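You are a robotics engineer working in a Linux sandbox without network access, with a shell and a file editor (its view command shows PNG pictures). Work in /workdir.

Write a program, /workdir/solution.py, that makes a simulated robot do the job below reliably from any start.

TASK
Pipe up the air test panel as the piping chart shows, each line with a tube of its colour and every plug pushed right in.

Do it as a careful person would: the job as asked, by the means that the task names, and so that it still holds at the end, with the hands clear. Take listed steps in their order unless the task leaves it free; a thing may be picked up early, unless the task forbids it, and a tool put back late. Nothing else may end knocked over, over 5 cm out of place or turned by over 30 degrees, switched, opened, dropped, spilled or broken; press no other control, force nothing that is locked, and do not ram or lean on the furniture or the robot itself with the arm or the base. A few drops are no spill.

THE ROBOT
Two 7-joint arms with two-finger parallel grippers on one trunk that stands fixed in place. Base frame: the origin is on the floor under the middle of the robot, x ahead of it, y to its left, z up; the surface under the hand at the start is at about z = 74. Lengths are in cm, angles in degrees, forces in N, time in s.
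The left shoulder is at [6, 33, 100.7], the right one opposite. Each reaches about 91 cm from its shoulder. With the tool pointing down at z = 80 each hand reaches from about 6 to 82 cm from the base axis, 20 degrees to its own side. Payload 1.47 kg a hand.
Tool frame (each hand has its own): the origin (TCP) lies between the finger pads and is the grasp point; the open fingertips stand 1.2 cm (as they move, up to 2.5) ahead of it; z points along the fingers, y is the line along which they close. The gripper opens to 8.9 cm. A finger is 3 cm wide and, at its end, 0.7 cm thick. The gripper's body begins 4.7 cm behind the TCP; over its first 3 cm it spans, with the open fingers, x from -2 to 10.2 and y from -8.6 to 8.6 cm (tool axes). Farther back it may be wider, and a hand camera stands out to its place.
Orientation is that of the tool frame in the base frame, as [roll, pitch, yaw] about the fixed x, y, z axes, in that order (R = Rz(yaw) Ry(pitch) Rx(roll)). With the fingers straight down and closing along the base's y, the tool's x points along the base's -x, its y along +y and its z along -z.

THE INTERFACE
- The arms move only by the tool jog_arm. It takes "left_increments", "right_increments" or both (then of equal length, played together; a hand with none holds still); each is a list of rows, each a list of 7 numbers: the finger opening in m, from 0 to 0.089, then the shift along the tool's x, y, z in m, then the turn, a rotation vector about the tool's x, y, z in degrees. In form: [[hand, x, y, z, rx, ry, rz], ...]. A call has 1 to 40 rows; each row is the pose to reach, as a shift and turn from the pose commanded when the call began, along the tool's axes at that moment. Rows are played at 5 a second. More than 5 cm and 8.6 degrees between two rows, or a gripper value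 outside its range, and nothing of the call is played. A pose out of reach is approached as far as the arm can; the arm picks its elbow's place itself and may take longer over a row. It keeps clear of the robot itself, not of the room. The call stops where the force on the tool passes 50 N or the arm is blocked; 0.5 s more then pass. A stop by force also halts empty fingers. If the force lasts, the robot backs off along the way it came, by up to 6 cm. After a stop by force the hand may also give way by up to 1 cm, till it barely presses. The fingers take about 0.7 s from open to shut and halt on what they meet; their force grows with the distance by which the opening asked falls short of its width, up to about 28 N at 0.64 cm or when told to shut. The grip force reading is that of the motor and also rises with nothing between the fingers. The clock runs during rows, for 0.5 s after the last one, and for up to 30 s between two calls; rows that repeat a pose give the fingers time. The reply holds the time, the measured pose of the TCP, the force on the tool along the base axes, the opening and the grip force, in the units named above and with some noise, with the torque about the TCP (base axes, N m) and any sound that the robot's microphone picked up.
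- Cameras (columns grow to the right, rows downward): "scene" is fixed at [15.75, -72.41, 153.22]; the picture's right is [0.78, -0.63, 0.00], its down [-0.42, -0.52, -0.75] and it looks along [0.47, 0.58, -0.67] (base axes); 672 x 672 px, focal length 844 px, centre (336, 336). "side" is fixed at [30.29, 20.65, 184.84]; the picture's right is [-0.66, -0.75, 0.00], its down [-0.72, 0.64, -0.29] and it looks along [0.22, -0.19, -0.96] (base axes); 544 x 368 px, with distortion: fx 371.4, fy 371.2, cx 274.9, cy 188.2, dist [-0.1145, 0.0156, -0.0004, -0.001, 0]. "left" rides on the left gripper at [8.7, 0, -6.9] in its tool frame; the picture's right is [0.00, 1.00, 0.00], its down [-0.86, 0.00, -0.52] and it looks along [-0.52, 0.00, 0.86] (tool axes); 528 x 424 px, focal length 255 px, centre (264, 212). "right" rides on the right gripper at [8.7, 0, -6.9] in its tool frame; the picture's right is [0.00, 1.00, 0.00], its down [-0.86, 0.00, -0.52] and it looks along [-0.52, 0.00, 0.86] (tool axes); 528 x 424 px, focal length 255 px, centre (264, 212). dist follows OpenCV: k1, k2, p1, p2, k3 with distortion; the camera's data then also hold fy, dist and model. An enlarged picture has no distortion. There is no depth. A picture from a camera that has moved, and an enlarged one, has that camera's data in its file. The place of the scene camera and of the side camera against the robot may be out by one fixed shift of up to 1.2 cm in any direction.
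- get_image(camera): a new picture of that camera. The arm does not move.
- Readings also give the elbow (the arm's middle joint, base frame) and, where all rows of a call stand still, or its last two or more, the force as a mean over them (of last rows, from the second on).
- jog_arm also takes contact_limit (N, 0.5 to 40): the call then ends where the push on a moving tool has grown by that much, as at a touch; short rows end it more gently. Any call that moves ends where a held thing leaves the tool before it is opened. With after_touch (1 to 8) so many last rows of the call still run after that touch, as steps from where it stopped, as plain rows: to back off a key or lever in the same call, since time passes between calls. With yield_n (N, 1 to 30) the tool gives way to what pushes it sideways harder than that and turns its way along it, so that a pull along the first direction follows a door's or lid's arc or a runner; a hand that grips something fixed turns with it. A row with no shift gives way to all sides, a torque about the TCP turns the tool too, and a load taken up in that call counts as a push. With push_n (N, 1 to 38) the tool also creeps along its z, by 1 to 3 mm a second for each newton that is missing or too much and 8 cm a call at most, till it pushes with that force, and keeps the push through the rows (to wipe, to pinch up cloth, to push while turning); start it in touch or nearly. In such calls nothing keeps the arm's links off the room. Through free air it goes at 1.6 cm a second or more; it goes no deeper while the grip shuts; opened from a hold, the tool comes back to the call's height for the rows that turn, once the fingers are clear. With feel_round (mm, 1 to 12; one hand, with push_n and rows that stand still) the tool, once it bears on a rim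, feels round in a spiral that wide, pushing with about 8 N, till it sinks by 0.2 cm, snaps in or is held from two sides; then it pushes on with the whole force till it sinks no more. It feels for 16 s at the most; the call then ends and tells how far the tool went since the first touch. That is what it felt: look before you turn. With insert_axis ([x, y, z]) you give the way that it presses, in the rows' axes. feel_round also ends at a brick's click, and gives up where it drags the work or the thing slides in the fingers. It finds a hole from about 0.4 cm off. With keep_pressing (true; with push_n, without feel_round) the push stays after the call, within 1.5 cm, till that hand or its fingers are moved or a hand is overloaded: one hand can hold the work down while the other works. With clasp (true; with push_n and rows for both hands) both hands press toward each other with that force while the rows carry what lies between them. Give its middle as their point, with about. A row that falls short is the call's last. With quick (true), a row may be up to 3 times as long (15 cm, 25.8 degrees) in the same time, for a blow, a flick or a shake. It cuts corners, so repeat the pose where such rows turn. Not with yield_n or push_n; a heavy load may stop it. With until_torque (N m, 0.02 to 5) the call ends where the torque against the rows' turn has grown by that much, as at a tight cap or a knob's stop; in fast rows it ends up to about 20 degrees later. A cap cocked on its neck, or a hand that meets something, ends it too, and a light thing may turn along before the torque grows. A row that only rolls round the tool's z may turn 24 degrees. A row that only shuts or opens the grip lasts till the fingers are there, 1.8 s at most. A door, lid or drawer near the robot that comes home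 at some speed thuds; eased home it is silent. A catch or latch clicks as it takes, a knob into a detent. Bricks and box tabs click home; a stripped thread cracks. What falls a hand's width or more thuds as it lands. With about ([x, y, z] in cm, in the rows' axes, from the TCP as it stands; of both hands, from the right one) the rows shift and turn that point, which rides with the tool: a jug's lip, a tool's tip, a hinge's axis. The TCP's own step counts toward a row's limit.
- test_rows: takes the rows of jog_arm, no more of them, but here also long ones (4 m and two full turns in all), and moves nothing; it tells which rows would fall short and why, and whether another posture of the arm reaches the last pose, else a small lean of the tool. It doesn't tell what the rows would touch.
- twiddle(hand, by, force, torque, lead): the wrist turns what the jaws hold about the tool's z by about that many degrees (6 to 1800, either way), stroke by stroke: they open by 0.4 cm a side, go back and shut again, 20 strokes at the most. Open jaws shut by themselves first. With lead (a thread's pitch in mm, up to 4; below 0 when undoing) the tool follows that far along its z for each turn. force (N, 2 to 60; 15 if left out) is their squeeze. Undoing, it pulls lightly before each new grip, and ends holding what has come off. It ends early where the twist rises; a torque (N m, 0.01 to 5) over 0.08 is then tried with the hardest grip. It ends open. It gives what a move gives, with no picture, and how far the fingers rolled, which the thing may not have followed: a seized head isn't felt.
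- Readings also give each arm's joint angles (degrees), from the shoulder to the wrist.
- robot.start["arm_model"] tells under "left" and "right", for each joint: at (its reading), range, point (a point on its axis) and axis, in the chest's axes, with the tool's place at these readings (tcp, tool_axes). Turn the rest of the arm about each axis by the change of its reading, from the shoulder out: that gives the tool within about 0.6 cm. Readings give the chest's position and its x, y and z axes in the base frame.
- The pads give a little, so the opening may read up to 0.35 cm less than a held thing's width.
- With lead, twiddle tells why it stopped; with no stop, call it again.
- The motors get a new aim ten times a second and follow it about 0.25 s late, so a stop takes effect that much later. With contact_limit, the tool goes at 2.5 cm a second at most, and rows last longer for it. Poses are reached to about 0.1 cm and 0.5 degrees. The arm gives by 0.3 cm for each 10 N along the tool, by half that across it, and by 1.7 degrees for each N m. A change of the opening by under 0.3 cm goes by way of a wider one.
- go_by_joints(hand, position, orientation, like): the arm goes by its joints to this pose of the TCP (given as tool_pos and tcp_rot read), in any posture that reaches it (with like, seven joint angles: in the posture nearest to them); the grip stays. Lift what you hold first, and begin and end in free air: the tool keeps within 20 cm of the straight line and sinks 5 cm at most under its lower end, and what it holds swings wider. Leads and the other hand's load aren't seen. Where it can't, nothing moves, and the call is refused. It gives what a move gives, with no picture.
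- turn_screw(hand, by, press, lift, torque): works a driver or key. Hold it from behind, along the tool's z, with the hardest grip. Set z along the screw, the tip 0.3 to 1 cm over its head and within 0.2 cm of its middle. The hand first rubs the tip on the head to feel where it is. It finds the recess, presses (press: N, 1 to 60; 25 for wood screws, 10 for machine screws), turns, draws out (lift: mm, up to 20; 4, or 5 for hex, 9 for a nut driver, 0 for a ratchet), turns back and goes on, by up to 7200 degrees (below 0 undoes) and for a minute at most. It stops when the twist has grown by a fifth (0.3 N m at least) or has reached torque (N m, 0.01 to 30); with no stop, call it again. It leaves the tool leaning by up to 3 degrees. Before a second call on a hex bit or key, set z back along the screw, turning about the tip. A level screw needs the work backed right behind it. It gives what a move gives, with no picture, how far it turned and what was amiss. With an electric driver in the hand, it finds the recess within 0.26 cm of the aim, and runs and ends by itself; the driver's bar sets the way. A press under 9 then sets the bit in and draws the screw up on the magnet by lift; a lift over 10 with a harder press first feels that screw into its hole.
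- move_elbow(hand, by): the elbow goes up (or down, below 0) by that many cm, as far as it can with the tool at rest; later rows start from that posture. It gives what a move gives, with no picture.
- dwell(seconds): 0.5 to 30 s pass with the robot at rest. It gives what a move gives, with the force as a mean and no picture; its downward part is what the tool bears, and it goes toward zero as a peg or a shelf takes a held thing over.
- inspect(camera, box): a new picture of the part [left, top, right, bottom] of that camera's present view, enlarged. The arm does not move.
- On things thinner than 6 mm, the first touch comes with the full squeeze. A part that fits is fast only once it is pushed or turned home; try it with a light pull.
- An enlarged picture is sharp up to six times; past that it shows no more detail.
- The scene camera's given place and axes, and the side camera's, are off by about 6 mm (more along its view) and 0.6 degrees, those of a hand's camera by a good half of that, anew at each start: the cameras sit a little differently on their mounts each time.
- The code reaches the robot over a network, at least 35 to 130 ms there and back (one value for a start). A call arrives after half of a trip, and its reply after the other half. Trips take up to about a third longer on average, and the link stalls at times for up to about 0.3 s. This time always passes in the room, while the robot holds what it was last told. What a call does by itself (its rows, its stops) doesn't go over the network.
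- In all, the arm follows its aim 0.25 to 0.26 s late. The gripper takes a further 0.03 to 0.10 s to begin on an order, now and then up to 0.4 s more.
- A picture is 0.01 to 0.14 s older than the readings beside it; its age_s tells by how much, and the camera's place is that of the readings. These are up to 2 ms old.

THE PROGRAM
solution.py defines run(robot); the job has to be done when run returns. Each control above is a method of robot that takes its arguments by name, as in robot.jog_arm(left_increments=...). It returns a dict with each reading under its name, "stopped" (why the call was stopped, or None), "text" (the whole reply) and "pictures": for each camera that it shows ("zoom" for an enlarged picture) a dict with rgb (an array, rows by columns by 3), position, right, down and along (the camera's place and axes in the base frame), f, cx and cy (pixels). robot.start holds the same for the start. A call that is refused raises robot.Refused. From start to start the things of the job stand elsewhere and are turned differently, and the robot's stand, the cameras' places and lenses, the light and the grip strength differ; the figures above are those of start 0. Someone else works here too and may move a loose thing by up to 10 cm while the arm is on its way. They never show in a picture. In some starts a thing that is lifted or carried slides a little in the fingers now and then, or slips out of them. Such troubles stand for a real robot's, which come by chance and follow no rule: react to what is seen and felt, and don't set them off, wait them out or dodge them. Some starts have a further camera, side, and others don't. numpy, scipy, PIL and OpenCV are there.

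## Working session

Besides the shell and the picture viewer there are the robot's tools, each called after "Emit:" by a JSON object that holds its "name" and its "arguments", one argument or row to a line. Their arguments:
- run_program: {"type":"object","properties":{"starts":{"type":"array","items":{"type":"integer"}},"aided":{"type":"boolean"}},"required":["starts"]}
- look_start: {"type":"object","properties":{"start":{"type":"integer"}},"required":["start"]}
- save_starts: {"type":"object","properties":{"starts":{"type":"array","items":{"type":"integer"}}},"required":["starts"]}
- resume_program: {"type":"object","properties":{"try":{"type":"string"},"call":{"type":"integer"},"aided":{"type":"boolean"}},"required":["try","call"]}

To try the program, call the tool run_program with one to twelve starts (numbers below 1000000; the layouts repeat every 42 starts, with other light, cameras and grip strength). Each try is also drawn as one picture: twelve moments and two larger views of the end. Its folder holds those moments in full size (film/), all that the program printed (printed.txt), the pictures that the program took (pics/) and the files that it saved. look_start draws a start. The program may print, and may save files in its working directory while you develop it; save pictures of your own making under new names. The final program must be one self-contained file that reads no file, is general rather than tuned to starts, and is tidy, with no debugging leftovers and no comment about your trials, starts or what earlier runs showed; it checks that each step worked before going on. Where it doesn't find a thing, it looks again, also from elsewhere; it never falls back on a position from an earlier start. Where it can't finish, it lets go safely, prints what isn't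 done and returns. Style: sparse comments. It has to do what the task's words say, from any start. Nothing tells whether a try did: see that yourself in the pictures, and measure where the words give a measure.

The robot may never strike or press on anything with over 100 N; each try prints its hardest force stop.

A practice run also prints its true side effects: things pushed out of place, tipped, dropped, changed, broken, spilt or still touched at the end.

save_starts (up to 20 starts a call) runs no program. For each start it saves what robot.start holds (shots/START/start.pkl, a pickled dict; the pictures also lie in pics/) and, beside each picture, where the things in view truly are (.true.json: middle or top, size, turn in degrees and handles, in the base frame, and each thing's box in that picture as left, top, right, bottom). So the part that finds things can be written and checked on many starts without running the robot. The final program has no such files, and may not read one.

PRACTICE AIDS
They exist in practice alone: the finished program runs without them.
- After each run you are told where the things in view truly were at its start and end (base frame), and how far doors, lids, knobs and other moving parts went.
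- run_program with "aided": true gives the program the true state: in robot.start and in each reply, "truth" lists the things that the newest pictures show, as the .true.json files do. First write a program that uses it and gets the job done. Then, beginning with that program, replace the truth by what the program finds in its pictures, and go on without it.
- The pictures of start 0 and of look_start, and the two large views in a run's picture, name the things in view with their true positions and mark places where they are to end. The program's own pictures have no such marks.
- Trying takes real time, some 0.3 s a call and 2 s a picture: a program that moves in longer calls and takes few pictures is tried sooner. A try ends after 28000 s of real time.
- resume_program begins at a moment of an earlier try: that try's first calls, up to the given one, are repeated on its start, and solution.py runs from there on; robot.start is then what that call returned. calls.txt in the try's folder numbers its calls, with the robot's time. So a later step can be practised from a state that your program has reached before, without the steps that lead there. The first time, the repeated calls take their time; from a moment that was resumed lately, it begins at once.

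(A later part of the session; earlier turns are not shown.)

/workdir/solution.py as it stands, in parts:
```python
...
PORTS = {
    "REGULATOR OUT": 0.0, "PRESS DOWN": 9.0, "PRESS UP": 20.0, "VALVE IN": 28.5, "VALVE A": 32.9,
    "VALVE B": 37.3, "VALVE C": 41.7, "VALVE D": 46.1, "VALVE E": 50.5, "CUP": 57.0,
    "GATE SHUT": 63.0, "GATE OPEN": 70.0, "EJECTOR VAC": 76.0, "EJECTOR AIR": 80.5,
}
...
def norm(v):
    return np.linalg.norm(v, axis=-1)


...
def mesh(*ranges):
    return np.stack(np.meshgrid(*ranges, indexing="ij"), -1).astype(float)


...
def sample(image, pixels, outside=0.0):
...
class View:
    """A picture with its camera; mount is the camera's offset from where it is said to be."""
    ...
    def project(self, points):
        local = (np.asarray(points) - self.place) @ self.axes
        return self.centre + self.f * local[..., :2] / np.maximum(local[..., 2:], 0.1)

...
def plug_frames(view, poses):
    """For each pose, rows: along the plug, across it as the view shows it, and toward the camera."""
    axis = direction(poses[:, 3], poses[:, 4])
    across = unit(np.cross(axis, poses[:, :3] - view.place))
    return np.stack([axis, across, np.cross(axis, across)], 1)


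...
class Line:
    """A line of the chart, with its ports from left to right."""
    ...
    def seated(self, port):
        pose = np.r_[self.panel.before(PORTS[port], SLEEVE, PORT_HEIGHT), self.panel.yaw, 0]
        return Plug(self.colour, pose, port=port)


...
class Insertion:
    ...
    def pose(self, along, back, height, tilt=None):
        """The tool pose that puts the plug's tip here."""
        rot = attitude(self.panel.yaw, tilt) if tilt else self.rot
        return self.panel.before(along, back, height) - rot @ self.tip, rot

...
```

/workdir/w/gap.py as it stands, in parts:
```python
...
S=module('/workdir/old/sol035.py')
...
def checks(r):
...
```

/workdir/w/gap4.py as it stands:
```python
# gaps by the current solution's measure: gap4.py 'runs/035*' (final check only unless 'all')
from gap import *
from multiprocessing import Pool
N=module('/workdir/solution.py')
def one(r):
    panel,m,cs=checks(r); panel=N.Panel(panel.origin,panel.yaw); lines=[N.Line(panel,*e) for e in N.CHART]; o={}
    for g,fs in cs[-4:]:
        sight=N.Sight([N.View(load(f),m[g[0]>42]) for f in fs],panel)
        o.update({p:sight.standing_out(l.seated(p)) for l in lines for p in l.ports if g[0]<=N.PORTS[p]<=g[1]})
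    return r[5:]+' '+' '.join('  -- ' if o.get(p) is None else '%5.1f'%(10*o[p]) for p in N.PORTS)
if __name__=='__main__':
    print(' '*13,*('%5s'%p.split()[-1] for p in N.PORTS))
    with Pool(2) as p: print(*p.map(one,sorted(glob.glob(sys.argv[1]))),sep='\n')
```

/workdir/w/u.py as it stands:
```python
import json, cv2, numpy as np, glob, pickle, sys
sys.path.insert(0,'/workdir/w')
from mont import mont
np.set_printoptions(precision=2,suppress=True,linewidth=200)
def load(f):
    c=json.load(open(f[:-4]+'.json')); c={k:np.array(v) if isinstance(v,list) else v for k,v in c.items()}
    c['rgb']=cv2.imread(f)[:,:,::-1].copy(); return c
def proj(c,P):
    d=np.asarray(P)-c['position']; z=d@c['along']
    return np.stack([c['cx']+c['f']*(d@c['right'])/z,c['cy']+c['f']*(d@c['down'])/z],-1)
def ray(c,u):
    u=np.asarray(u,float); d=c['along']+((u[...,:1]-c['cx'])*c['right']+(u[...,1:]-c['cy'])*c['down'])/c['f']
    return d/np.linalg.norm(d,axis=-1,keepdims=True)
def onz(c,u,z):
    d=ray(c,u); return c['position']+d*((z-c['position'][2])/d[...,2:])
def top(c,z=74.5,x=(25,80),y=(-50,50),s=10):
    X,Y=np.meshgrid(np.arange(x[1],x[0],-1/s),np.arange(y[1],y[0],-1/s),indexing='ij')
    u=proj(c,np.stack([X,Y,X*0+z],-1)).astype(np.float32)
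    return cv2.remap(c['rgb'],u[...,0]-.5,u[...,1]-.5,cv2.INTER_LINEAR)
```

View /tmp/end0.png

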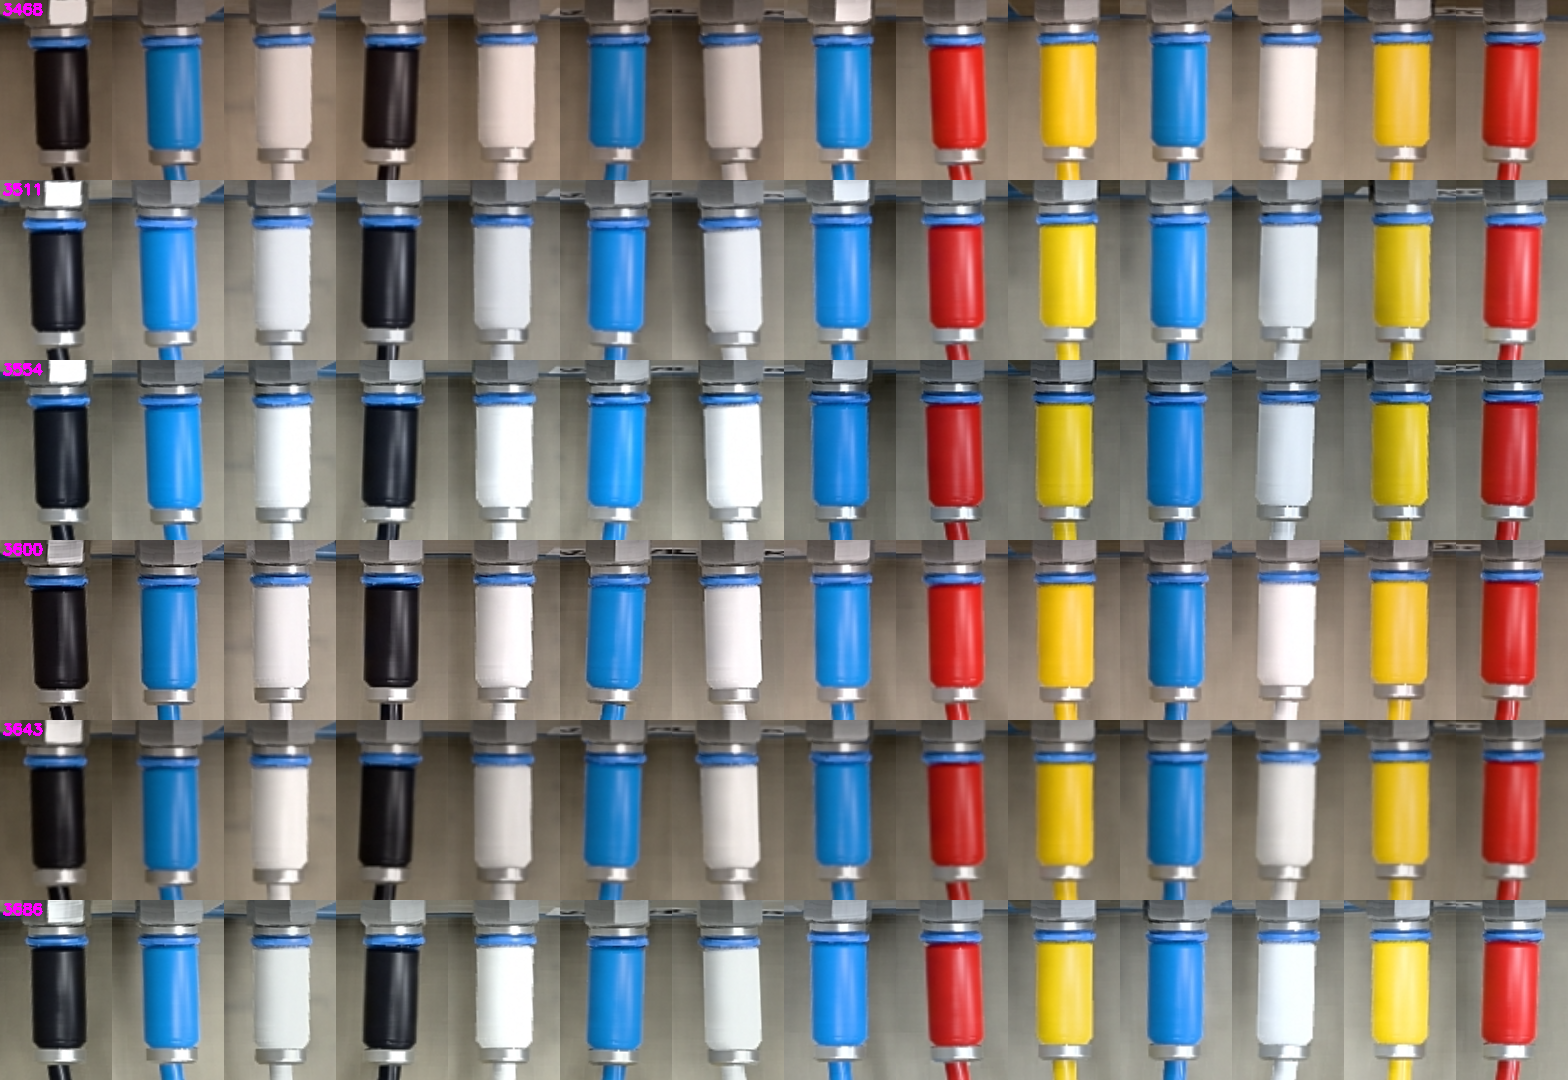

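View /tmp/end1.png

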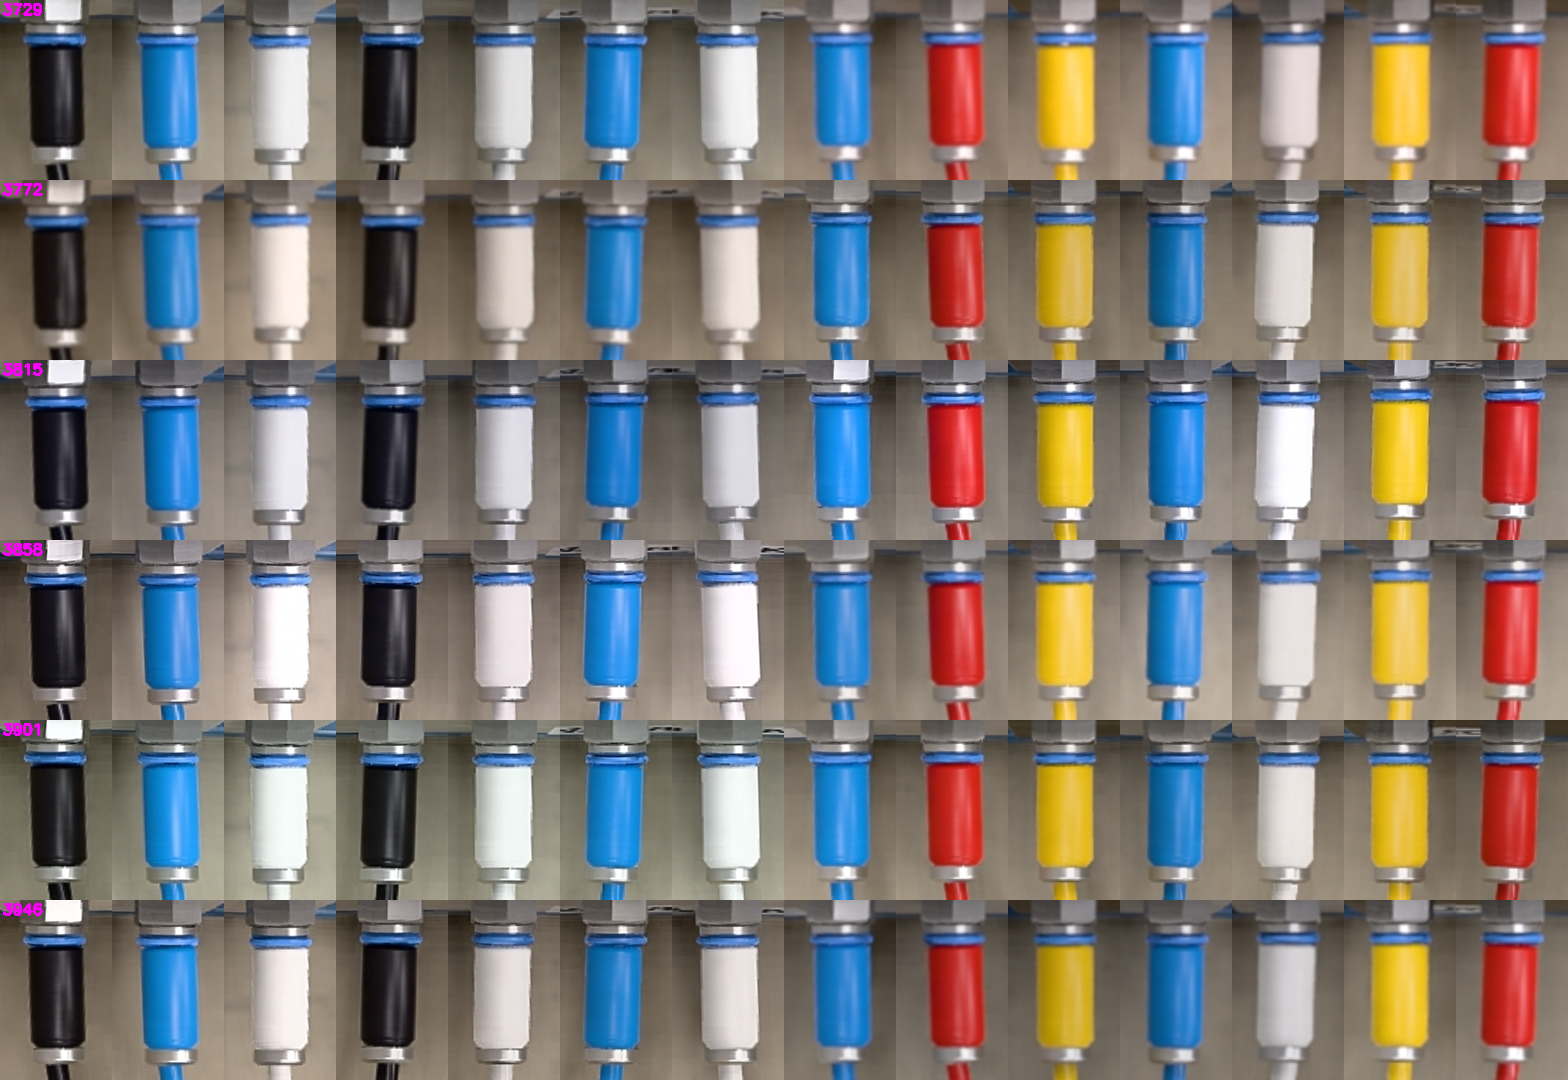

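Emit:
{"name": "run_program", "arguments": {
  "starts": [3991,4034,4077,4121,4165,4213,4257,4303,4353,4397,4449,4493]
}}

```text
start 3991: the program ran to its end; ended at 1039 s after 619 calls; force stops 0; side effects: none; picture: runs/038_start3991/film.png
truly, at the start (base frame, cm): black air tube middle [55.2, -2.0, 74.4]; black plug middle [63.3, 7.0, 74.7], turned -55.0 degrees; black plug middle [66.2, 2.9, 74.7], turned -54.0 degrees; white air tube middle [53.7, 27.0, 74.4]; white plug middle [65.7, 26.6, 74.7], turned -104.0 degrees; white plug middle [64.5, 21.9, 74.7], turned -104.0 degrees; blue air tube middle [56.2, -18.1, 74.4]; blue plug middle [67.4, -13.2, 74.7], turned -77.0 degrees; blue plug middle [68.0, -18.0, 74.7], turned -77.0 degrees; white air tube middle [45.9, -20.8, 74.6]; white plug middle [56.8, -25.0, 74.7], turned -123.0 degrees; white plug middle [55.9, -26.9, 74.7], turned -110.0 degrees; blue air tube middle [49.9, 10.7, 74.4]; blue plug middle [60.3, 16.7, 74.7], turned -71.0 degrees; blue plug middle [61.9, 12.2, 74.7], turned -71.0 degrees; red air tube middle [53.7, -40.0, 74.4]
truly, at the end (base frame, cm): black air tube middle [61.5, 20.2, 77.5]; black plug middle [70.4, 34.4, 78.8], turned -89.0 degrees; black plug middle [70.4, 6.0, 78.8], turned -92.0 degrees; white air tube middle [59.0, 8.2, 77.3]; white plug middle [70.4, 14.5, 78.8], turned -90.0 degrees; white plug middle [70.4, 1.6, 78.8], turned -91.0 degrees; blue air tube middle [59.5, -20.0, 76.6]; blue plug middle [70.4, -11.7, 78.8], turned -89.0 degrees; blue plug middle [70.4, -28.5, 78.8], turned -90.0 degrees; white air tube middle [61.3, -21.4, 77.8]; white plug middle [70.4, -7.3, 78.8], turned -89.0 degrees; white plug middle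 [70.4, -35.5, 78.8], turned -91.0 degrees; blue air tube middle [61.4, 11.3, 77.1]; blue plug middle [70.4, 25.4, 78.8], turned -88.0 degrees; blue plug middle [70.4, -2.8, 78.8], turned -92.0 degrees; red air tube middle [61.8, -31.1, 77.7]
All seven lines are piped.

start 4034: the program ran to its end; ended at 1093 s after 645 calls; force stops 0; side effects: none; picture: runs/038_start4034/film.png
truly, at the start (base frame, cm): black air tube middle [55.3, 21.1, 74.4]; black plug middle [66.7, 17.8, 74.7], turned -119.0 degrees; black plug middle [64.5, 13.1, 74.7], turned -120.0 degrees; white air tube middle [46.2, 36.5, 74.4]; white plug middle [58.3, 37.9, 74.7], turned -93.0 degrees; white plug middle [57.6, 34.1, 74.7], turned -89.0 degrees; blue air tube middle [56.0, -6.8, 74.4]; blue plug middle [67.2, -2.5, 74.7], turned -81.0 degrees; blue plug middle [68.0, -7.2, 74.7], turned -81.0 degrees; white air tube middle [50.1, -17.1, 74.4]; white plug middle [59.9, -10.3, 74.7], turned -67.0 degrees; white plug middle [61.9, -14.7, 74.7], turned -67.0 degrees; blue air tube middle [42.4, 18.2, 74.8]; blue plug middle [51.6, 25.5, 75.3], turned 137.0 degrees; blue plug middle [52.6, 23.1, 74.7], turned 107.0 degrees; red air tube middle [54.0, -25.0, 74.4]
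truly, at the end (base frame, cm): black air tube middle [61.4, 30.2, 77.7]; black plug middle [70.4, 44.4, 78.8], turned -89.0 degrees; black plug middle [70.4, 16.0, 78.8], turned -91.0 degrees; white air tube middle [59.1, 18.1, 76.8]; white plug middle [70.4, 24.5, 78.8], turned -90.0 degrees; white plug middle [70.4, 11.6, 78.8], turned -90.0 degrees; blue air tube middle [59.5, -10.1, 76.6]; blue plug middle [70.4, -1.6, 78.8], turned -89.0 degrees; blue plug middle [70.4, -18.5, 78.8], turned -91.0 degrees; white air tube middle [61.3, -11.3, 77.6]; white plug middle [70.4, 2.7, 78.8], turned -89.0 degrees; white plug middle [70.4, -25.5, 78.8], turned -92.0 degrees; blue air tube middle [61.4, 21.3, 77.1]; blue plug middle [70.4, 35.4, 78.8], turned -88.0 degrees; blue plug middle [70.4, 7.2, 78.8], turned -92.0 degrees; red air tube middle [61.8, -21.0, 77.8]
REGULATOR OUT: the plug stands -0.1 mm out; pushing it again.
All seven lines are piped.

start 4077: the program ran to its end; ended at 1205 s after 705 calls; force stops 0; side effects: none; picture: runs/038_start4077/film.png
truly, at the start (base frame, cm): black air tube middle [51.3, 2.5, 74.4]; black plug middle [63.2, 4.6, 74.7], turned -90.0 degrees; black plug middle [62.9, 0.9, 74.7], turned -85.0 degrees; white air tube middle [50.8, 25.0, 74.4]; white plug middle [62.8, 25.4, 74.7], turned -100.0 degrees; white plug middle [62.0, 20.6, 74.7], turned -100.0 degrees; blue air tube middle [51.4, -23.1, 74.4]; blue plug middle [61.9, -17.4, 74.7], turned -73.0 degrees; blue plug middle [63.4, -22.0, 74.7], turned -73.0 degrees; white air tube middle [51.7, -31.2, 74.4]; white plug middle [63.4, -28.4, 74.7], turned -88.0 degrees; white plug middle [63.4, -33.0, 74.7], turned -88.0 degrees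; blue air tube middle [51.9, 13.9, 74.4]; blue plug middle [63.7, 16.4, 74.7], turned -89.0 degrees; blue plug middle [63.7, 11.6, 74.7], turned -89.0 degrees; red air tube middle [51.1, -42.2, 74.6]
truly, at the end (base frame, cm): black air tube middle [61.4, 15.2, 77.7]; black plug middle [70.4, 29.4, 78.8], turned -89.0 degrees; black plug middle [70.4, 1.0, 78.8], turned -91.0 degrees; white air tube middle [59.1, 3.0, 76.8]; white plug middle [70.4, 9.5, 78.8], turned -90.0 degrees; white plug middle [70.4, -3.4, 78.8], turned -90.0 degrees; blue air tube middle [59.5, -25.1, 76.6]; blue plug middle [70.4, -16.7, 78.8], turned -89.0 degrees; blue plug middle [70.4, -33.5, 78.8], turned -90.0 degrees; white air tube middle [61.3, -26.4, 77.6]; white plug middle [70.4, -12.3, 78.8], turned -88.0 degrees; white plug middle [70.4, -40.5, 78.8], turned -92.0 degrees; blue air tube middle [61.4, 6.3, 77.1]; blue plug middle [70.4, 20.4, 78.8], turned -88.0 degrees; blue plug middle [70.4, -7.8, 78.8], turned -91.0 degrees; red air tube middle [61.7, -36.2, 78.2]
EJECTOR VAC: the fingers do not hold the sleeve; looking again.
EJECTOR VAC: the plug stands 8.0 mm out; pushing it again.
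All seven lines are piped.

start 4121: the program ran to its end; ended at 1299 s after 784 calls; force stops 0; side effects: none; picture: runs/038_start4121/film.png
truly, at the start (base frame, cm): black air tube middle [52.6, 10.8, 74.4]; black plug middle [62.6, 17.5, 74.7], turned -68.0 degrees; black plug middle [64.5, 13.0, 74.7], turned -68.0 degrees; white air tube middle [49.2, 41.3, 74.4]; white plug middle [61.2, 40.7, 74.7], turned -105.0 degrees; white plug middle [60.0, 36.0, 74.7], turned -105.0 degrees; blue air tube middle [52.5, -15.1, 74.9]; blue plug middle [57.8, -5.1, 74.7], turned 162.0 degrees; blue plug middle [60.1, -6.3, 74.9], turned 131.0 degrees; white air tube middle [50.3, -15.2, 74.9]; white plug middle [62.0, -18.3, 74.7], turned -117.0 degrees; white plug middle [59.5, -23.2, 74.7], turned -119.0 degrees; blue air tube middle [48.4, 19.6, 74.4]; blue plug middle [58.0, 26.9, 74.7], turned -64.0 degrees; blue plug middle [60.1, 22.5, 74.7], turned -64.0 degrees; red air tube middle [48.3, -24.4, 74.4]
truly, at the end (base frame, cm): black air tube middle [61.3, 30.2, 78.2]; black plug middle [70.4, 44.5, 78.8], turned -89.0 degrees; black plug middle [70.4, 16.0, 78.8], turned -91.0 degrees; white air tube middle [59.0, 17.4, 77.5]; white plug middle [70.4, 24.5, 78.8], turned -88.0 degrees; white plug middle [70.4, 11.6, 78.8], turned -90.0 degrees; blue air tube middle [59.5, -10.3, 77.0]; blue plug middle [70.4, -18.5, 78.8], turned 89.0 degrees; blue plug middle [70.4, -1.6, 78.8], turned 90.0 degrees; white air tube middle [61.3, -11.3, 77.7]; white plug middle [70.4, 2.8, 78.8], turned -89.0 degrees; white plug middle [70.4, -25.5, 78.8], turned -92.0 degrees; blue air tube middle [61.6, 20.6, 77.3]; blue plug middle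 [70.4, 35.5, 78.8], turned -90.0 degrees; blue plug middle [70.4, 7.2, 78.8], turned -91.0 degrees; red air tube middle [61.9, -21.0, 77.6]
EJECTOR AIR: the plug stands 4.6 mm out; pushing it again.
VALVE C: a finger landed on something; looking again.
VALVE IN: the tube caught on the way; looking again.
PRESS DOWN: the plug stands 0.8 mm out; pushing it again.
All seven lines are piped.

start 4165: the program ran to its end; ended at 1050 s after 617 calls; force stops 0; side effects: none; picture: runs/038_start4165/film.png
truly, at the start (base frame, cm): black air tube middle [35.0, -6.2, 74.4]; black plug middle [46.9, -5.0, 74.7], turned -96.0 degrees; black plug middle [46.4, -9.7, 74.7], turned -96.0 degrees; white air tube middle [44.8, 22.6, 74.4]; white plug middle [56.7, 21.1, 74.7], turned -109.0 degrees; white plug middle [55.2, 16.5, 74.7], turned -109.0 degrees; blue air tube middle [42.7, -17.2, 74.4]; blue plug middle [54.7, -17.3, 74.7], turned -102.0 degrees; blue plug middle [53.7, -22.0, 74.7], turned -102.0 degrees; white air tube middle [36.4, -33.2, 74.4]; white plug middle [46.4, -26.6, 74.7], turned -68.0 degrees; white plug middle [48.2, -31.0, 74.7], turned -68.0 degrees; blue air tube middle [37.4, 5.0, 74.4]; blue plug middle [48.4, 9.7, 74.7], turned -79.0 degrees; blue plug middle [49.4, 5.0, 74.7], turned -79.0 degrees; red air tube middle [44.8, -37.7, 74.4]
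truly, at the end (base frame, cm): black air tube middle [51.4, 15.2, 77.8]; black plug middle [60.4, 29.4, 78.8], turned -89.0 degrees; black plug middle [60.4, 1.0, 78.8], turned -91.0 degrees; white air tube middle [49.1, 3.0, 76.8]; white plug middle [60.4, 9.5, 78.8], turned -90.0 degrees; white plug middle [60.4, -3.4, 78.8], turned -90.0 degrees; blue air tube middle [49.3, -25.3, 77.7]; blue plug middle [60.4, -16.6, 78.8], turned -90.0 degrees; blue plug middle [60.4, -33.5, 78.8], turned -90.0 degrees; white air tube middle [51.8, -27.5, 77.1]; white plug middle [60.4, -12.3, 78.8], turned -88.0 degrees; white plug middle [60.4, -40.5, 78.8], turned -90.0 degrees; blue air tube middle [51.4, 6.4, 77.2]; blue plug middle [60.4, 20.4, 78.8], turned -88.0 degrees; blue plug middle [60.4, -7.8, 78.8], turned -92.0 degrees; red air tube middle [52.4, -35.1, 77.7]
All seven lines are piped.

start 4213: the program ran to its end; ended at 1212 s after 781 calls; force stops 0; side effects: none; picture: runs/038_start4213/film.png
truly, at the start (base frame, cm): black air tube middle [33.3, 11.9, 74.6]; black plug middle [44.8, 10.5, 74.9], turned 90.0 degrees; black plug middle [44.1, 8.0, 74.7], turned 63.0 degrees; white air tube middle [32.9, 25.1, 74.4]; white plug middle [44.8, 27.1, 74.7], turned -92.0 degrees; white plug middle [44.5, 22.7, 75.4], turned -89.0 degrees; blue air tube middle [40.1, -13.7, 74.4]; blue plug middle [51.7, -10.5, 74.7], turned -86.0 degrees; blue plug middle [52.0, -15.3, 74.7], turned -86.0 degrees; white air tube middle [32.5, -21.3, 74.4]; white plug middle [44.0, -24.8, 74.7], turned -118.0 degrees; white plug middle [41.7, -29.0, 74.7], turned -118.0 degrees; blue air tube middle [40.9, 22.3, 74.7]; blue plug middle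 [52.5, 20.7, 74.7], turned 88.0 degrees; blue plug middle [51.4, 17.8, 74.9], turned 59.0 degrees; red air tube middle [37.6, -33.7, 74.4]
truly, at the end (base frame, cm): black air tube middle [46.4, 20.3, 78.1]; black plug middle [55.4, 6.0, 78.8], turned 89.0 degrees; black plug middle [55.4, 34.4, 78.8], turned 91.0 degrees; white air tube middle [44.1, 8.1, 76.6]; white plug middle [55.4, 14.5, 78.8], turned -90.0 degrees; white plug middle [55.4, 1.6, 78.8], turned -90.0 degrees; blue air tube middle [44.5, -20.1, 76.5]; blue plug middle [55.4, -11.6, 78.8], turned -90.0 degrees; blue plug middle [55.4, -28.5, 78.8], turned -91.0 degrees; white air tube middle [46.3, -21.4, 77.8]; white plug middle [55.4, -7.3, 78.8], turned -89.0 degrees; white plug middle [55.4, -35.5, 78.8], turned -91.0 degrees; blue air tube middle [46.3, 11.3, 77.7]; blue plug middle [55.4, 25.4, 78.8], turned -89.0 degrees; blue plug middle [55.4, -2.8, 78.8], turned -91.0 degrees; red air tube middle [46.7, -31.4, 77.8]
All seven lines are piped.

start 4257: the program ran to its end; ended at 1231 s after 726 calls; force stops 0; side effects: none; picture: runs/038_start4257/film.png
truly, at the start (base frame, cm): black air tube middle [42.8, 17.2, 74.4]; black plug middle [54.7, 18.9, 74.7], turned -93.0 degrees; black plug middle [54.4, 14.1, 74.7], turned -94.0 degrees; white air tube middle [36.9, 39.0, 74.4]; white plug middle [48.2, 34.9, 74.7], turned -122.0 degrees; white plug middle [45.7, 30.8, 74.7], turned -122.0 degrees; blue air tube middle [41.6, -3.6, 74.6]; blue plug middle [50.1, -12.1, 74.7], turned 59.0 degrees; blue plug middle [53.5, -6.8, 74.8], turned 63.0 degrees; white air tube middle [36.5, -18.3, 74.4]; white plug middle [47.9, -14.5, 74.7], turned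 -84.0 degrees; white plug middle [48.5, -19.3, 74.7], turned -83.0 degrees; blue air tube middle [39.2, 29.6, 74.4]; blue plug middle [50.3, 25.0, 74.7], turned -124.0 degrees; blue plug middle [47.6, 21.1, 74.7], turned -123.0 degrees; red air tube middle [45.4, -10.3, 74.4]
truly, at the end (base frame, cm): black air tube middle [51.5, 30.3, 77.3]; black plug middle [60.4, 44.4, 78.8], turned -88.0 degrees; black plug middle [60.4, 16.0, 78.8], turned -92.0 degrees; white air tube middle [49.1, 18.1, 77.1]; white plug middle [60.4, 24.5, 78.8], turned -90.0 degrees; white plug middle [60.4, 11.6, 78.8], turned -90.0 degrees; blue air tube middle [49.5, -10.1, 76.9]; blue plug middle [60.3, -18.5, 78.8], turned 89.0 degrees; blue plug middle [60.4, -1.6, 78.8], turned 90.0 degrees; white air tube middle [51.2, -11.4, 78.2]; white plug middle [60.4, 2.7, 78.8], turned -89.0 degrees; white plug middle [60.4, -25.5, 78.8], turned -91.0 degrees; blue air tube middle [51.4, 21.4, 77.4]; blue plug middle [60.4, 35.4, 78.8], turned -89.0 degrees; blue plug middle [60.4, 7.2, 78.8], turned -92.0 degrees; red air tube middle [52.0, -21.0, 77.2]
PRESS UP: the plug did not go in; looking again.
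All seven lines are piped.

start 4303: the program ran to its end; ended at 1112 s after 668 calls; force stops 0; side effects: none; picture: runs/038_start4303/film.png
truly, at the start (base frame, cm): black air tube middle [50.7, 17.2, 75.0]; black plug middle [58.8, 8.7, 74.7], turned 47.0 degrees; black plug middle [54.6, 6.6, 74.7], turned 16.0 degrees; white air tube middle [43.4, 28.5, 74.4]; white plug middle [54.3, 33.5, 74.7], turned -77.0 degrees; white plug middle [55.4, 28.8, 74.7], turned -77.0 degrees; blue air tube middle [43.6, -5.0, 74.6]; blue plug middle [54.2, -9.7, 74.7], turned -126.0 degrees; blue plug middle [53.2, -12.2, 74.7], turned -116.0 degrees; white air tube middle [50.7, -20.7, 74.4]; white plug middle [62.6, -18.8, 74.7], turned -92.0 degrees; white plug middle [62.4, -23.6, 74.7], turned -92.0 degrees; blue air tube middle [49.8, 16.2, 74.4]; blue plug middle [58.3, 25.2, 74.7], turned -55.0 degrees; blue plug middle [61.8, 18.6, 74.7], turned -66.0 degrees; red air tube middle [45.8, -39.5, 74.4]
truly, at the end (base frame, cm): black air tube middle [56.7, 25.2, 77.2]; black plug middle [65.4, 11.0, 78.8], turned 88.0 degrees; black plug middle [65.4, 39.4, 78.8], turned 92.0 degrees; white air tube middle [54.1, 13.1, 76.9]; white plug middle [65.4, 19.5, 78.8], turned -90.0 degrees; white plug middle [65.4, 6.6, 78.8], turned -90.0 degrees; blue air tube middle [54.4, -15.2, 77.3]; blue plug middle [65.4, -23.5, 78.8], turned 89.0 degrees; blue plug middle [65.4, -6.6, 78.8], turned 90.0 degrees; white air tube middle [56.3, -16.4, 77.9]; white plug middle [65.4, -2.3, 78.8], turned -89.0 degrees; white plug middle [65.4, -30.5, 78.8], turned -91.0 degrees; blue air tube middle [56.6, 16.6, 77.0]; blue plug middle [65.4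, 30.4, 78.8], turned -89.0 degrees; blue plug middle [65.4, 2.2, 78.8], turned -92.0 degrees; red air tube middle [57.0, -26.0, 77.2]
All seven lines are piped.

start 4353: the program ran to its end; ended at 1663 s after 1019 calls; force stops 0; side effects: none; picture: runs/038_start4353/film.png
truly, at the start (base frame, cm): black air tube middle [37.6, 1.4, 74.6]; black plug middle [47.2, 8.2, 74.7], turned -67.0 degrees; black plug middle [48.9, 5.2, 74.7], turned -59.0 degrees; white air tube middle [31.1, 25.9, 74.4]; white plug middle [43.0, 27.7, 74.7], turned -93.0 degrees; white plug middle [42.7, 22.9, 74.7], turned -93.0 degrees; blue air tube middle [35.7, -14.9, 74.4]; blue plug middle [47.5, -12.6, 74.7], turned -91.0 degrees; blue plug middle [47.5, -17.4, 74.7], turned -91.0 degrees; white air tube middle [37.0, -29.1, 74.6]; white plug middle [47.4, -23.6, 74.7], turned -73.0 degrees; white plug middle [48.6, -26.6, 74.7], turned -66.0 degrees; blue air tube middle [36.7, 19.8, 74.4]; blue plug middle [49.0, 19.4, 74.7], turned -115.0 degrees; blue plug middle [47.0, 15.1, 74.7], turned -115.0 degrees; red air tube middle [31.7, -34.8, 74.5]
truly, at the end (base frame, cm): black air tube middle [46.4, 20.2, 78.2]; black plug middle [55.4, 6.0, 78.8], turned 89.0 degrees; black plug middle [55.4, 34.4, 78.8], turned 91.0 degrees; white air tube middle [44.0, 8.1, 77.2]; white plug middle [55.4, 14.5, 78.8], turned -90.0 degrees; white plug middle [55.4, 1.6, 78.8], turned -91.0 degrees; blue air tube middle [44.5, -21.1, 77.1]; blue plug middle [55.4, -11.7, 78.8], turned -89.0 degrees; blue plug middle [55.4, -28.5, 78.8], turned -90.0 degrees; white air tube middle [46.6, -21.1, 77.7]; white plug middle [55.4, -35.5, 78.8], turned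 88.0 degrees; white plug middle [55.4, -7.3, 78.8], turned 91.0 degrees; blue air tube middle [46.4, 11.1, 77.3]; blue plug middle [55.3, 25.4, 78.8], turned -88.0 degrees; blue plug middle [55.3, -2.8, 78.8], turned -92.0 degrees; red air tube middle [46.8, -30.9, 77.6]
VALVE B: the plug did not go in; looking again.
All seven lines are piped.

start 4397: the program ran to its end; ended at 1164 s after 683 calls; force stops 0; side effects: none; picture: runs/038_start4397/film.png
truly, at the start (base frame, cm): black air tube middle [51.5, 12.4, 74.4]; black plug middle [62.5, 17.2, 74.7], turned -78.0 degrees; black plug middle [63.5, 12.5, 74.7], turned -78.0 degrees; white air tube middle [44.9, 31.3, 74.4]; white plug middle [54.8, 38.0, 74.7], turned -67.0 degrees; white plug middle [56.7, 33.6, 74.7], turned -67.0 degrees; blue air tube middle [51.6, 0.7, 74.8]; blue plug middle [63.5, -1.4, 74.7], turned -112.0 degrees; blue plug middle [61.3, -6.5, 74.7], turned -113.0 degrees; white air tube middle [54.1, -11.2, 74.4]; white plug middle [65.7, -14.2, 74.7], turned -116.0 degrees; white plug middle [63.6, -18.6, 74.7], turned -116.0 degrees; blue air tube middle [51.0, 27.2, 74.4]; blue plug middle [63.0, 28.6, 74.7], turned -121.0 degrees; blue plug middle [60.6, 24.5, 74.7], turned -121.0 degrees; red air tube middle [45.5, -24.3, 74.4]
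truly, at the end (base frame, cm): black air tube middle [61.5, 30.3, 77.5]; black plug middle [70.4, 44.4, 78.8], turned -89.0 degrees; black plug middle [70.4, 16.0, 78.8], turned -92.0 degrees; white air tube middle [59.0, 18.2, 77.3]; white plug middle [70.4, 24.5, 78.8], turned -90.0 degrees; white plug middle [70.4, 11.6, 78.8], turned -91.0 degrees; blue air tube middle [59.4, -10.2, 77.0]; blue plug middle [70.4, -1.6, 78.8], turned -89.0 degrees; blue plug middle [70.4, -18.5, 78.8], turned -90.0 degrees; white air tube middle [61.4, -11.4, 77.3]; white plug middle [70.4, 2.7, 78.8], turned -88.0 degrees; white plug middle [70.4, -25.5, 78.8], turned -92.0 degrees; blue air tube middle [61.7, 20.8, 77.1]; blue plug middle [70.4, 35.4, 78.8], turned -89.0 degrees; blue plug middle [70.4, 7.2, 78.8], turned -91.0 degrees; red air tube middle [62.0, -21.4, 77.1]
VALVE IN: a finger landed on something; looking again.
All seven lines are piped.

start 4449: the program ran to its end; ended at 1284 s after 752 calls; force stops 0; side effects: none; picture: runs/038_start4449/film.png
truly, at the start (base frame, cm): black air tube middle [52.1, 2.9, 74.4]; black plug middle [64.1, 1.5, 74.7], turned -108.0 degrees; black plug middle [62.6, -3.0, 74.7], turned -108.0 degrees; white air tube middle [49.9, 19.5, 74.5]; white plug middle [60.6, 25.0, 74.7], turned -74.0 degrees; white plug middle [61.7, 21.0, 74.7], turned -72.0 degrees; blue air tube middle [52.2, -15.1, 74.5]; blue plug middle [63.4, -19.0, 74.7], turned -120.0 degrees; blue plug middle [61.6, -22.4, 74.7], turned -117.0 degrees; white air tube middle [55.1, -35.5, 74.4]; white plug middle [64.6, -28.3, 74.7], turned -67.0 degrees; white plug middle [66.8, -32.6, 74.7], turned -64.0 degrees;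 blue air tube middle [50.6, 13.5, 74.6]; blue plug middle [61.8, 9.8, 74.7], turned -119.0 degrees; blue plug middle [60.8, 7.3, 74.7], turned -111.0 degrees; red air tube middle [43.6, -37.1, 74.6]
truly, at the end (base frame, cm): black air tube middle [61.5, 15.3, 77.2]; black plug middle [70.4, 29.4, 78.8], turned -88.0 degrees; black plug middle [70.4, 1.0, 78.8], turned -92.0 degrees; white air tube middle [59.1, 3.1, 77.1]; white plug middle [70.4, 9.5, 78.8], turned -90.0 degrees; white plug middle [70.4, -3.4, 78.8], turned -90.0 degrees; blue air tube middle [59.4, -25.1, 77.6]; blue plug middle [70.4, -33.5, 78.8], turned 90.0 degrees; blue plug middle [70.4, -16.6, 78.8], turned 90.0 degrees; white air tube middle [61.6, -26.3, 76.9]; white plug middle [70.4, -12.3, 78.8], turned -88.0 degrees; white plug middle [70.4, -40.5, 78.8], turned -92.0 degrees; blue air tube middle [61.4, 6.4, 77.3]; blue plug middle [70.4, 20.4, 78.8], turned -88.0 degrees; blue plug middle [70.4, -7.8, 78.8], turned -92.0 degrees; red air tube middle [62.0, -36.0, 77.3]
VALVE B: a finger landed on something; looking again.
All seven lines are piped.

start 4493: the program ran to its end; ended at 1119 s after 674 calls; force stops 0; side effects: none; picture: runs/038_start4493/film.png
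truly, at the start (base frame, cm): black air tube middle [35.3, 9.3, 74.4]; black plug middle [47.1, 11.4, 74.7], turned -91.0 degrees; black plug middle [47.0, 6.6, 74.7], turned -91.0 degrees; white air tube middle [34.5, 32.9, 74.4]; white plug middle [46.4, 34.6, 74.7], turned -93.0 degrees; white plug middle [46.1, 29.8, 74.7], turned -93.0 degrees; blue air tube middle [29.0, -8.4, 74.6]; blue plug middle [40.2, -5.0, 74.7], turned -83.0 degrees; blue plug middle [40.7, -6.9, 74.7], turned -74.0 degrees; white air tube middle [29.9, -15.7, 74.6]; white plug middle [41.6, -17.9, 74.7], turned -111.0 degrees; white plug middle [40.0, -22.1, 74.7], turned -110.0 degrees; blue air tube middle [37.4, 22.1, 74.4]; blue plug middle [49.4, 21.0, 74.7], turned -107.0 degrees; blue plug middle [48.0, 16.4, 74.7], turned -107.0 degrees; red air tube middle [40.6, -24.5, 74.4]
truly, at the end (base frame, cm): black air tube middle [46.5, 25.3, 77.3]; black plug middle [55.4, 39.4, 78.8], turned -89.0 degrees; black plug middle [55.4, 11.0, 78.8], turned -92.0 degrees; white air tube middle [44.1, 13.1, 77.1]; white plug middle [55.4, 19.5, 78.8], turned -90.0 degrees; white plug middle [55.4, 6.6, 78.8], turned -90.0 degrees; blue air tube middle [44.3, -15.2, 77.4]; blue plug middle [55.4, -6.6, 78.8], turned -90.0 degrees; blue plug middle [55.4, -23.5, 78.8], turned -90.0 degrees; white air tube middle [46.2, -16.2, 77.8]; white plug middle [55.4, -2.3, 78.8], turned -88.0 degrees; white plug middle [55.4, -30.5, 78.8], turned -92.0 degrees; blue air tube middle [46.4, 16.4, 77.4]; blue plug middle [55.4, 30.4, 78.8], turned -88.0 degrees; blue plug middle [55.4, 2.2, 78.8], turned -92.0 degrees; red air tube middle [47.3, -26.5, 77.8]
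VALVE D: the fingers do not hold the sleeve; looking again.
VALVE D: the plug stands 5.6 mm out; pushing it again.
All seven lines are piped.
```

```bash
cd /workdir && ./py w/gap4.py 'runs/038*'; ./py - <<'EOF'
from gap import *
rows=[]
for r in sorted(glob.glob('runs/038*')):
    panel,m,cs=checks(r); lines=[S.Line(panel,*e) for e in S.CHART]; T={}
    for g,fs in cs[-4:]:
        V=[S.View(load(f),m[g[0]>42]) for f in fs]
        for l in lines:
            for p in l.ports:
                if g[0]<=S.PORTS[p]<=g[1]:
                    pl=l.seated(p); v=min(V,key=lambda v:S.norm(v.place-pl.middle))
                    sp=S.mesh(np.arange(2.1,-1.9,-.033),np.arange(1.6,-1.6,-.033)); a,s=sp.reshape(-1,2).T
                    loc=np.stack([a,s,np.sqrt(np.maximum(.49-s*s,0))],-1)
                    T[p]=S.sample(v.rgb,v.project(pl.middle+loc@S.plug_frames(v,pl.pose[None])[0]).reshape(sp.shape))
    row=np.hstack([T[p] for p in S.PORTS]).copy(); cv2.putText(row,r[-4:],(2,14),0,.5,(255,0,255),2); rows.append(row)
cv2.imwrite('/tmp/end0.png',np.vstack(rows)[:,:,::-1])
EOF
grep -h -E 'again' runs/03[78]*/printed.txt | sed -E 's/^[A-Z ]+: //; s/-?[0-9.]+ mm/N/' | sort | uniq -c; grep -l again runs/03[78]*/printed.txt | wc -l; md5sum solution.py runs/038_start4493/solution.py; grep -n -E 'DBG|open\(|pickle|truth|log\(' solution.py
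```

```text
                OUT  DOWN    UP    IN     A     B     C     D     E   CUP  SHUT  OPEN   VAC   AIR
038_start3991  -0.1   0.0  -0.1  -0.1  -0.3  -0.1  -0.4   0.1   0.3   0.0   0.0  -0.1   0.3   0.2
038_start4034  -0.1   0.0  -0.4   0.0  -0.4   0.5  -0.4   0.1   0.3   0.2   0.1  -0.1   0.1   0.3
038_start4077   0.0   0.2  -0.2   0.1  -0.2   0.1  -0.1   0.3   0.6   0.2   0.2  -0.1   0.3   0.5
038_start4121  -0.4  -0.2  -0.5  -0.4  -0.5  -0.3  -0.5   0.2   0.2   0.2   0.1  -0.1   0.0   0.3
038_start4165  -0.1   0.3  -0.2  -0.1  -0.2   0.0  -0.2   0.0   0.1   0.2   0.2   0.2   0.3   0.4
038_start4213  -0.1   0.0   0.0   0.1  -0.4   0.1  -0.1   0.2   0.3  -0.1   0.2  -0.1   0.1   0.5
038_start4257  -0.2  -0.2  -0.5   0.0  -0.5   0.2  -0.4  -0.1   0.1   0.0   0.4   0.2   0.3   0.4
038_start4303   0.0  -0.1  -0.4   0.1  -0.3   0.1  -0.3   0.1   0.2   0.1   0.1   0.1   0.2   0.2
038_start4353  -0.2   0.6  -0.4  -0.1  -0.3   0.5  -0.3   0.0   0.4   0.1  -0.1   0.2   0.1   0.2
038_start4397  -0.1   0.0  -0.4   0.1  -0.3   0.0  -0.2  -0.3   0.2   0.0  -0.1  -0.1   0.0   0.2
038_start4449  -0.1   0.0  -0.2   0.1  -0.5   0.0   0.0   0.0   0.1   0.0   0.0  -0.2   0.2   0.0
038_start4493  -0.2  -0.1  -0.3   0.1  -0.4  -0.2   0.0   0.1   0.2   0.2   0.2   0.0   0.4   0.1
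      4 a finger landed on something; looking again.
      2 the fingers do not hold the sleeve; looking again.
      2 the plug did not go in; looking again.
      8 the plug stands N out; pushing it again.
      1 the tube caught on the way; looking again.
10
0c875fcfe21b824cbf0b2442e3c4b463  solution.py
0c875fcfe21b824cbf0b2442e3c4b463  runs/038_start4493/solution.py
473:    small = np.log(cv2.resize(rgb, None, fx=0.25, fy=0.25, interpolation=cv2.INTER_AREA))
619:    image = cv2.GaussianBlur(np.log(view.rgb.astype(np.float32) + 40), (0, 0), 0.7 * width * view.f / view.depth(near))
```

View /tmp/end0.png

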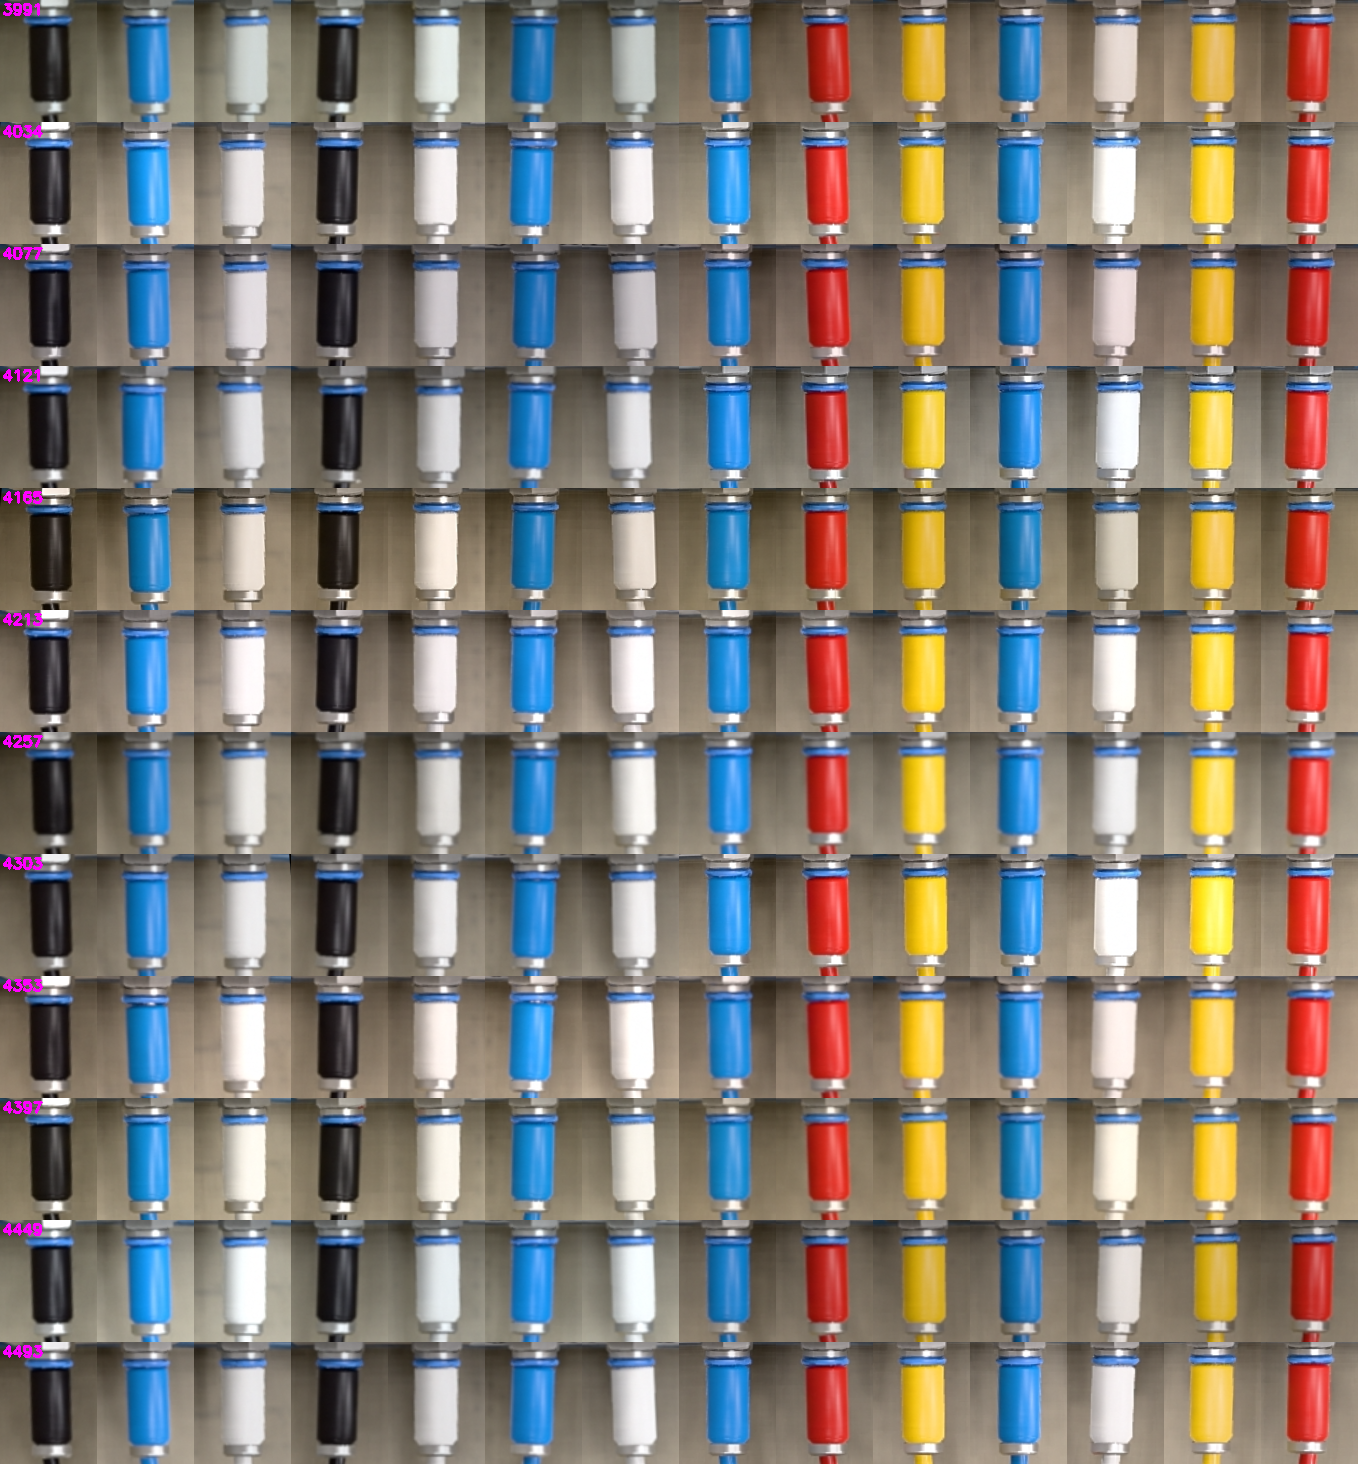

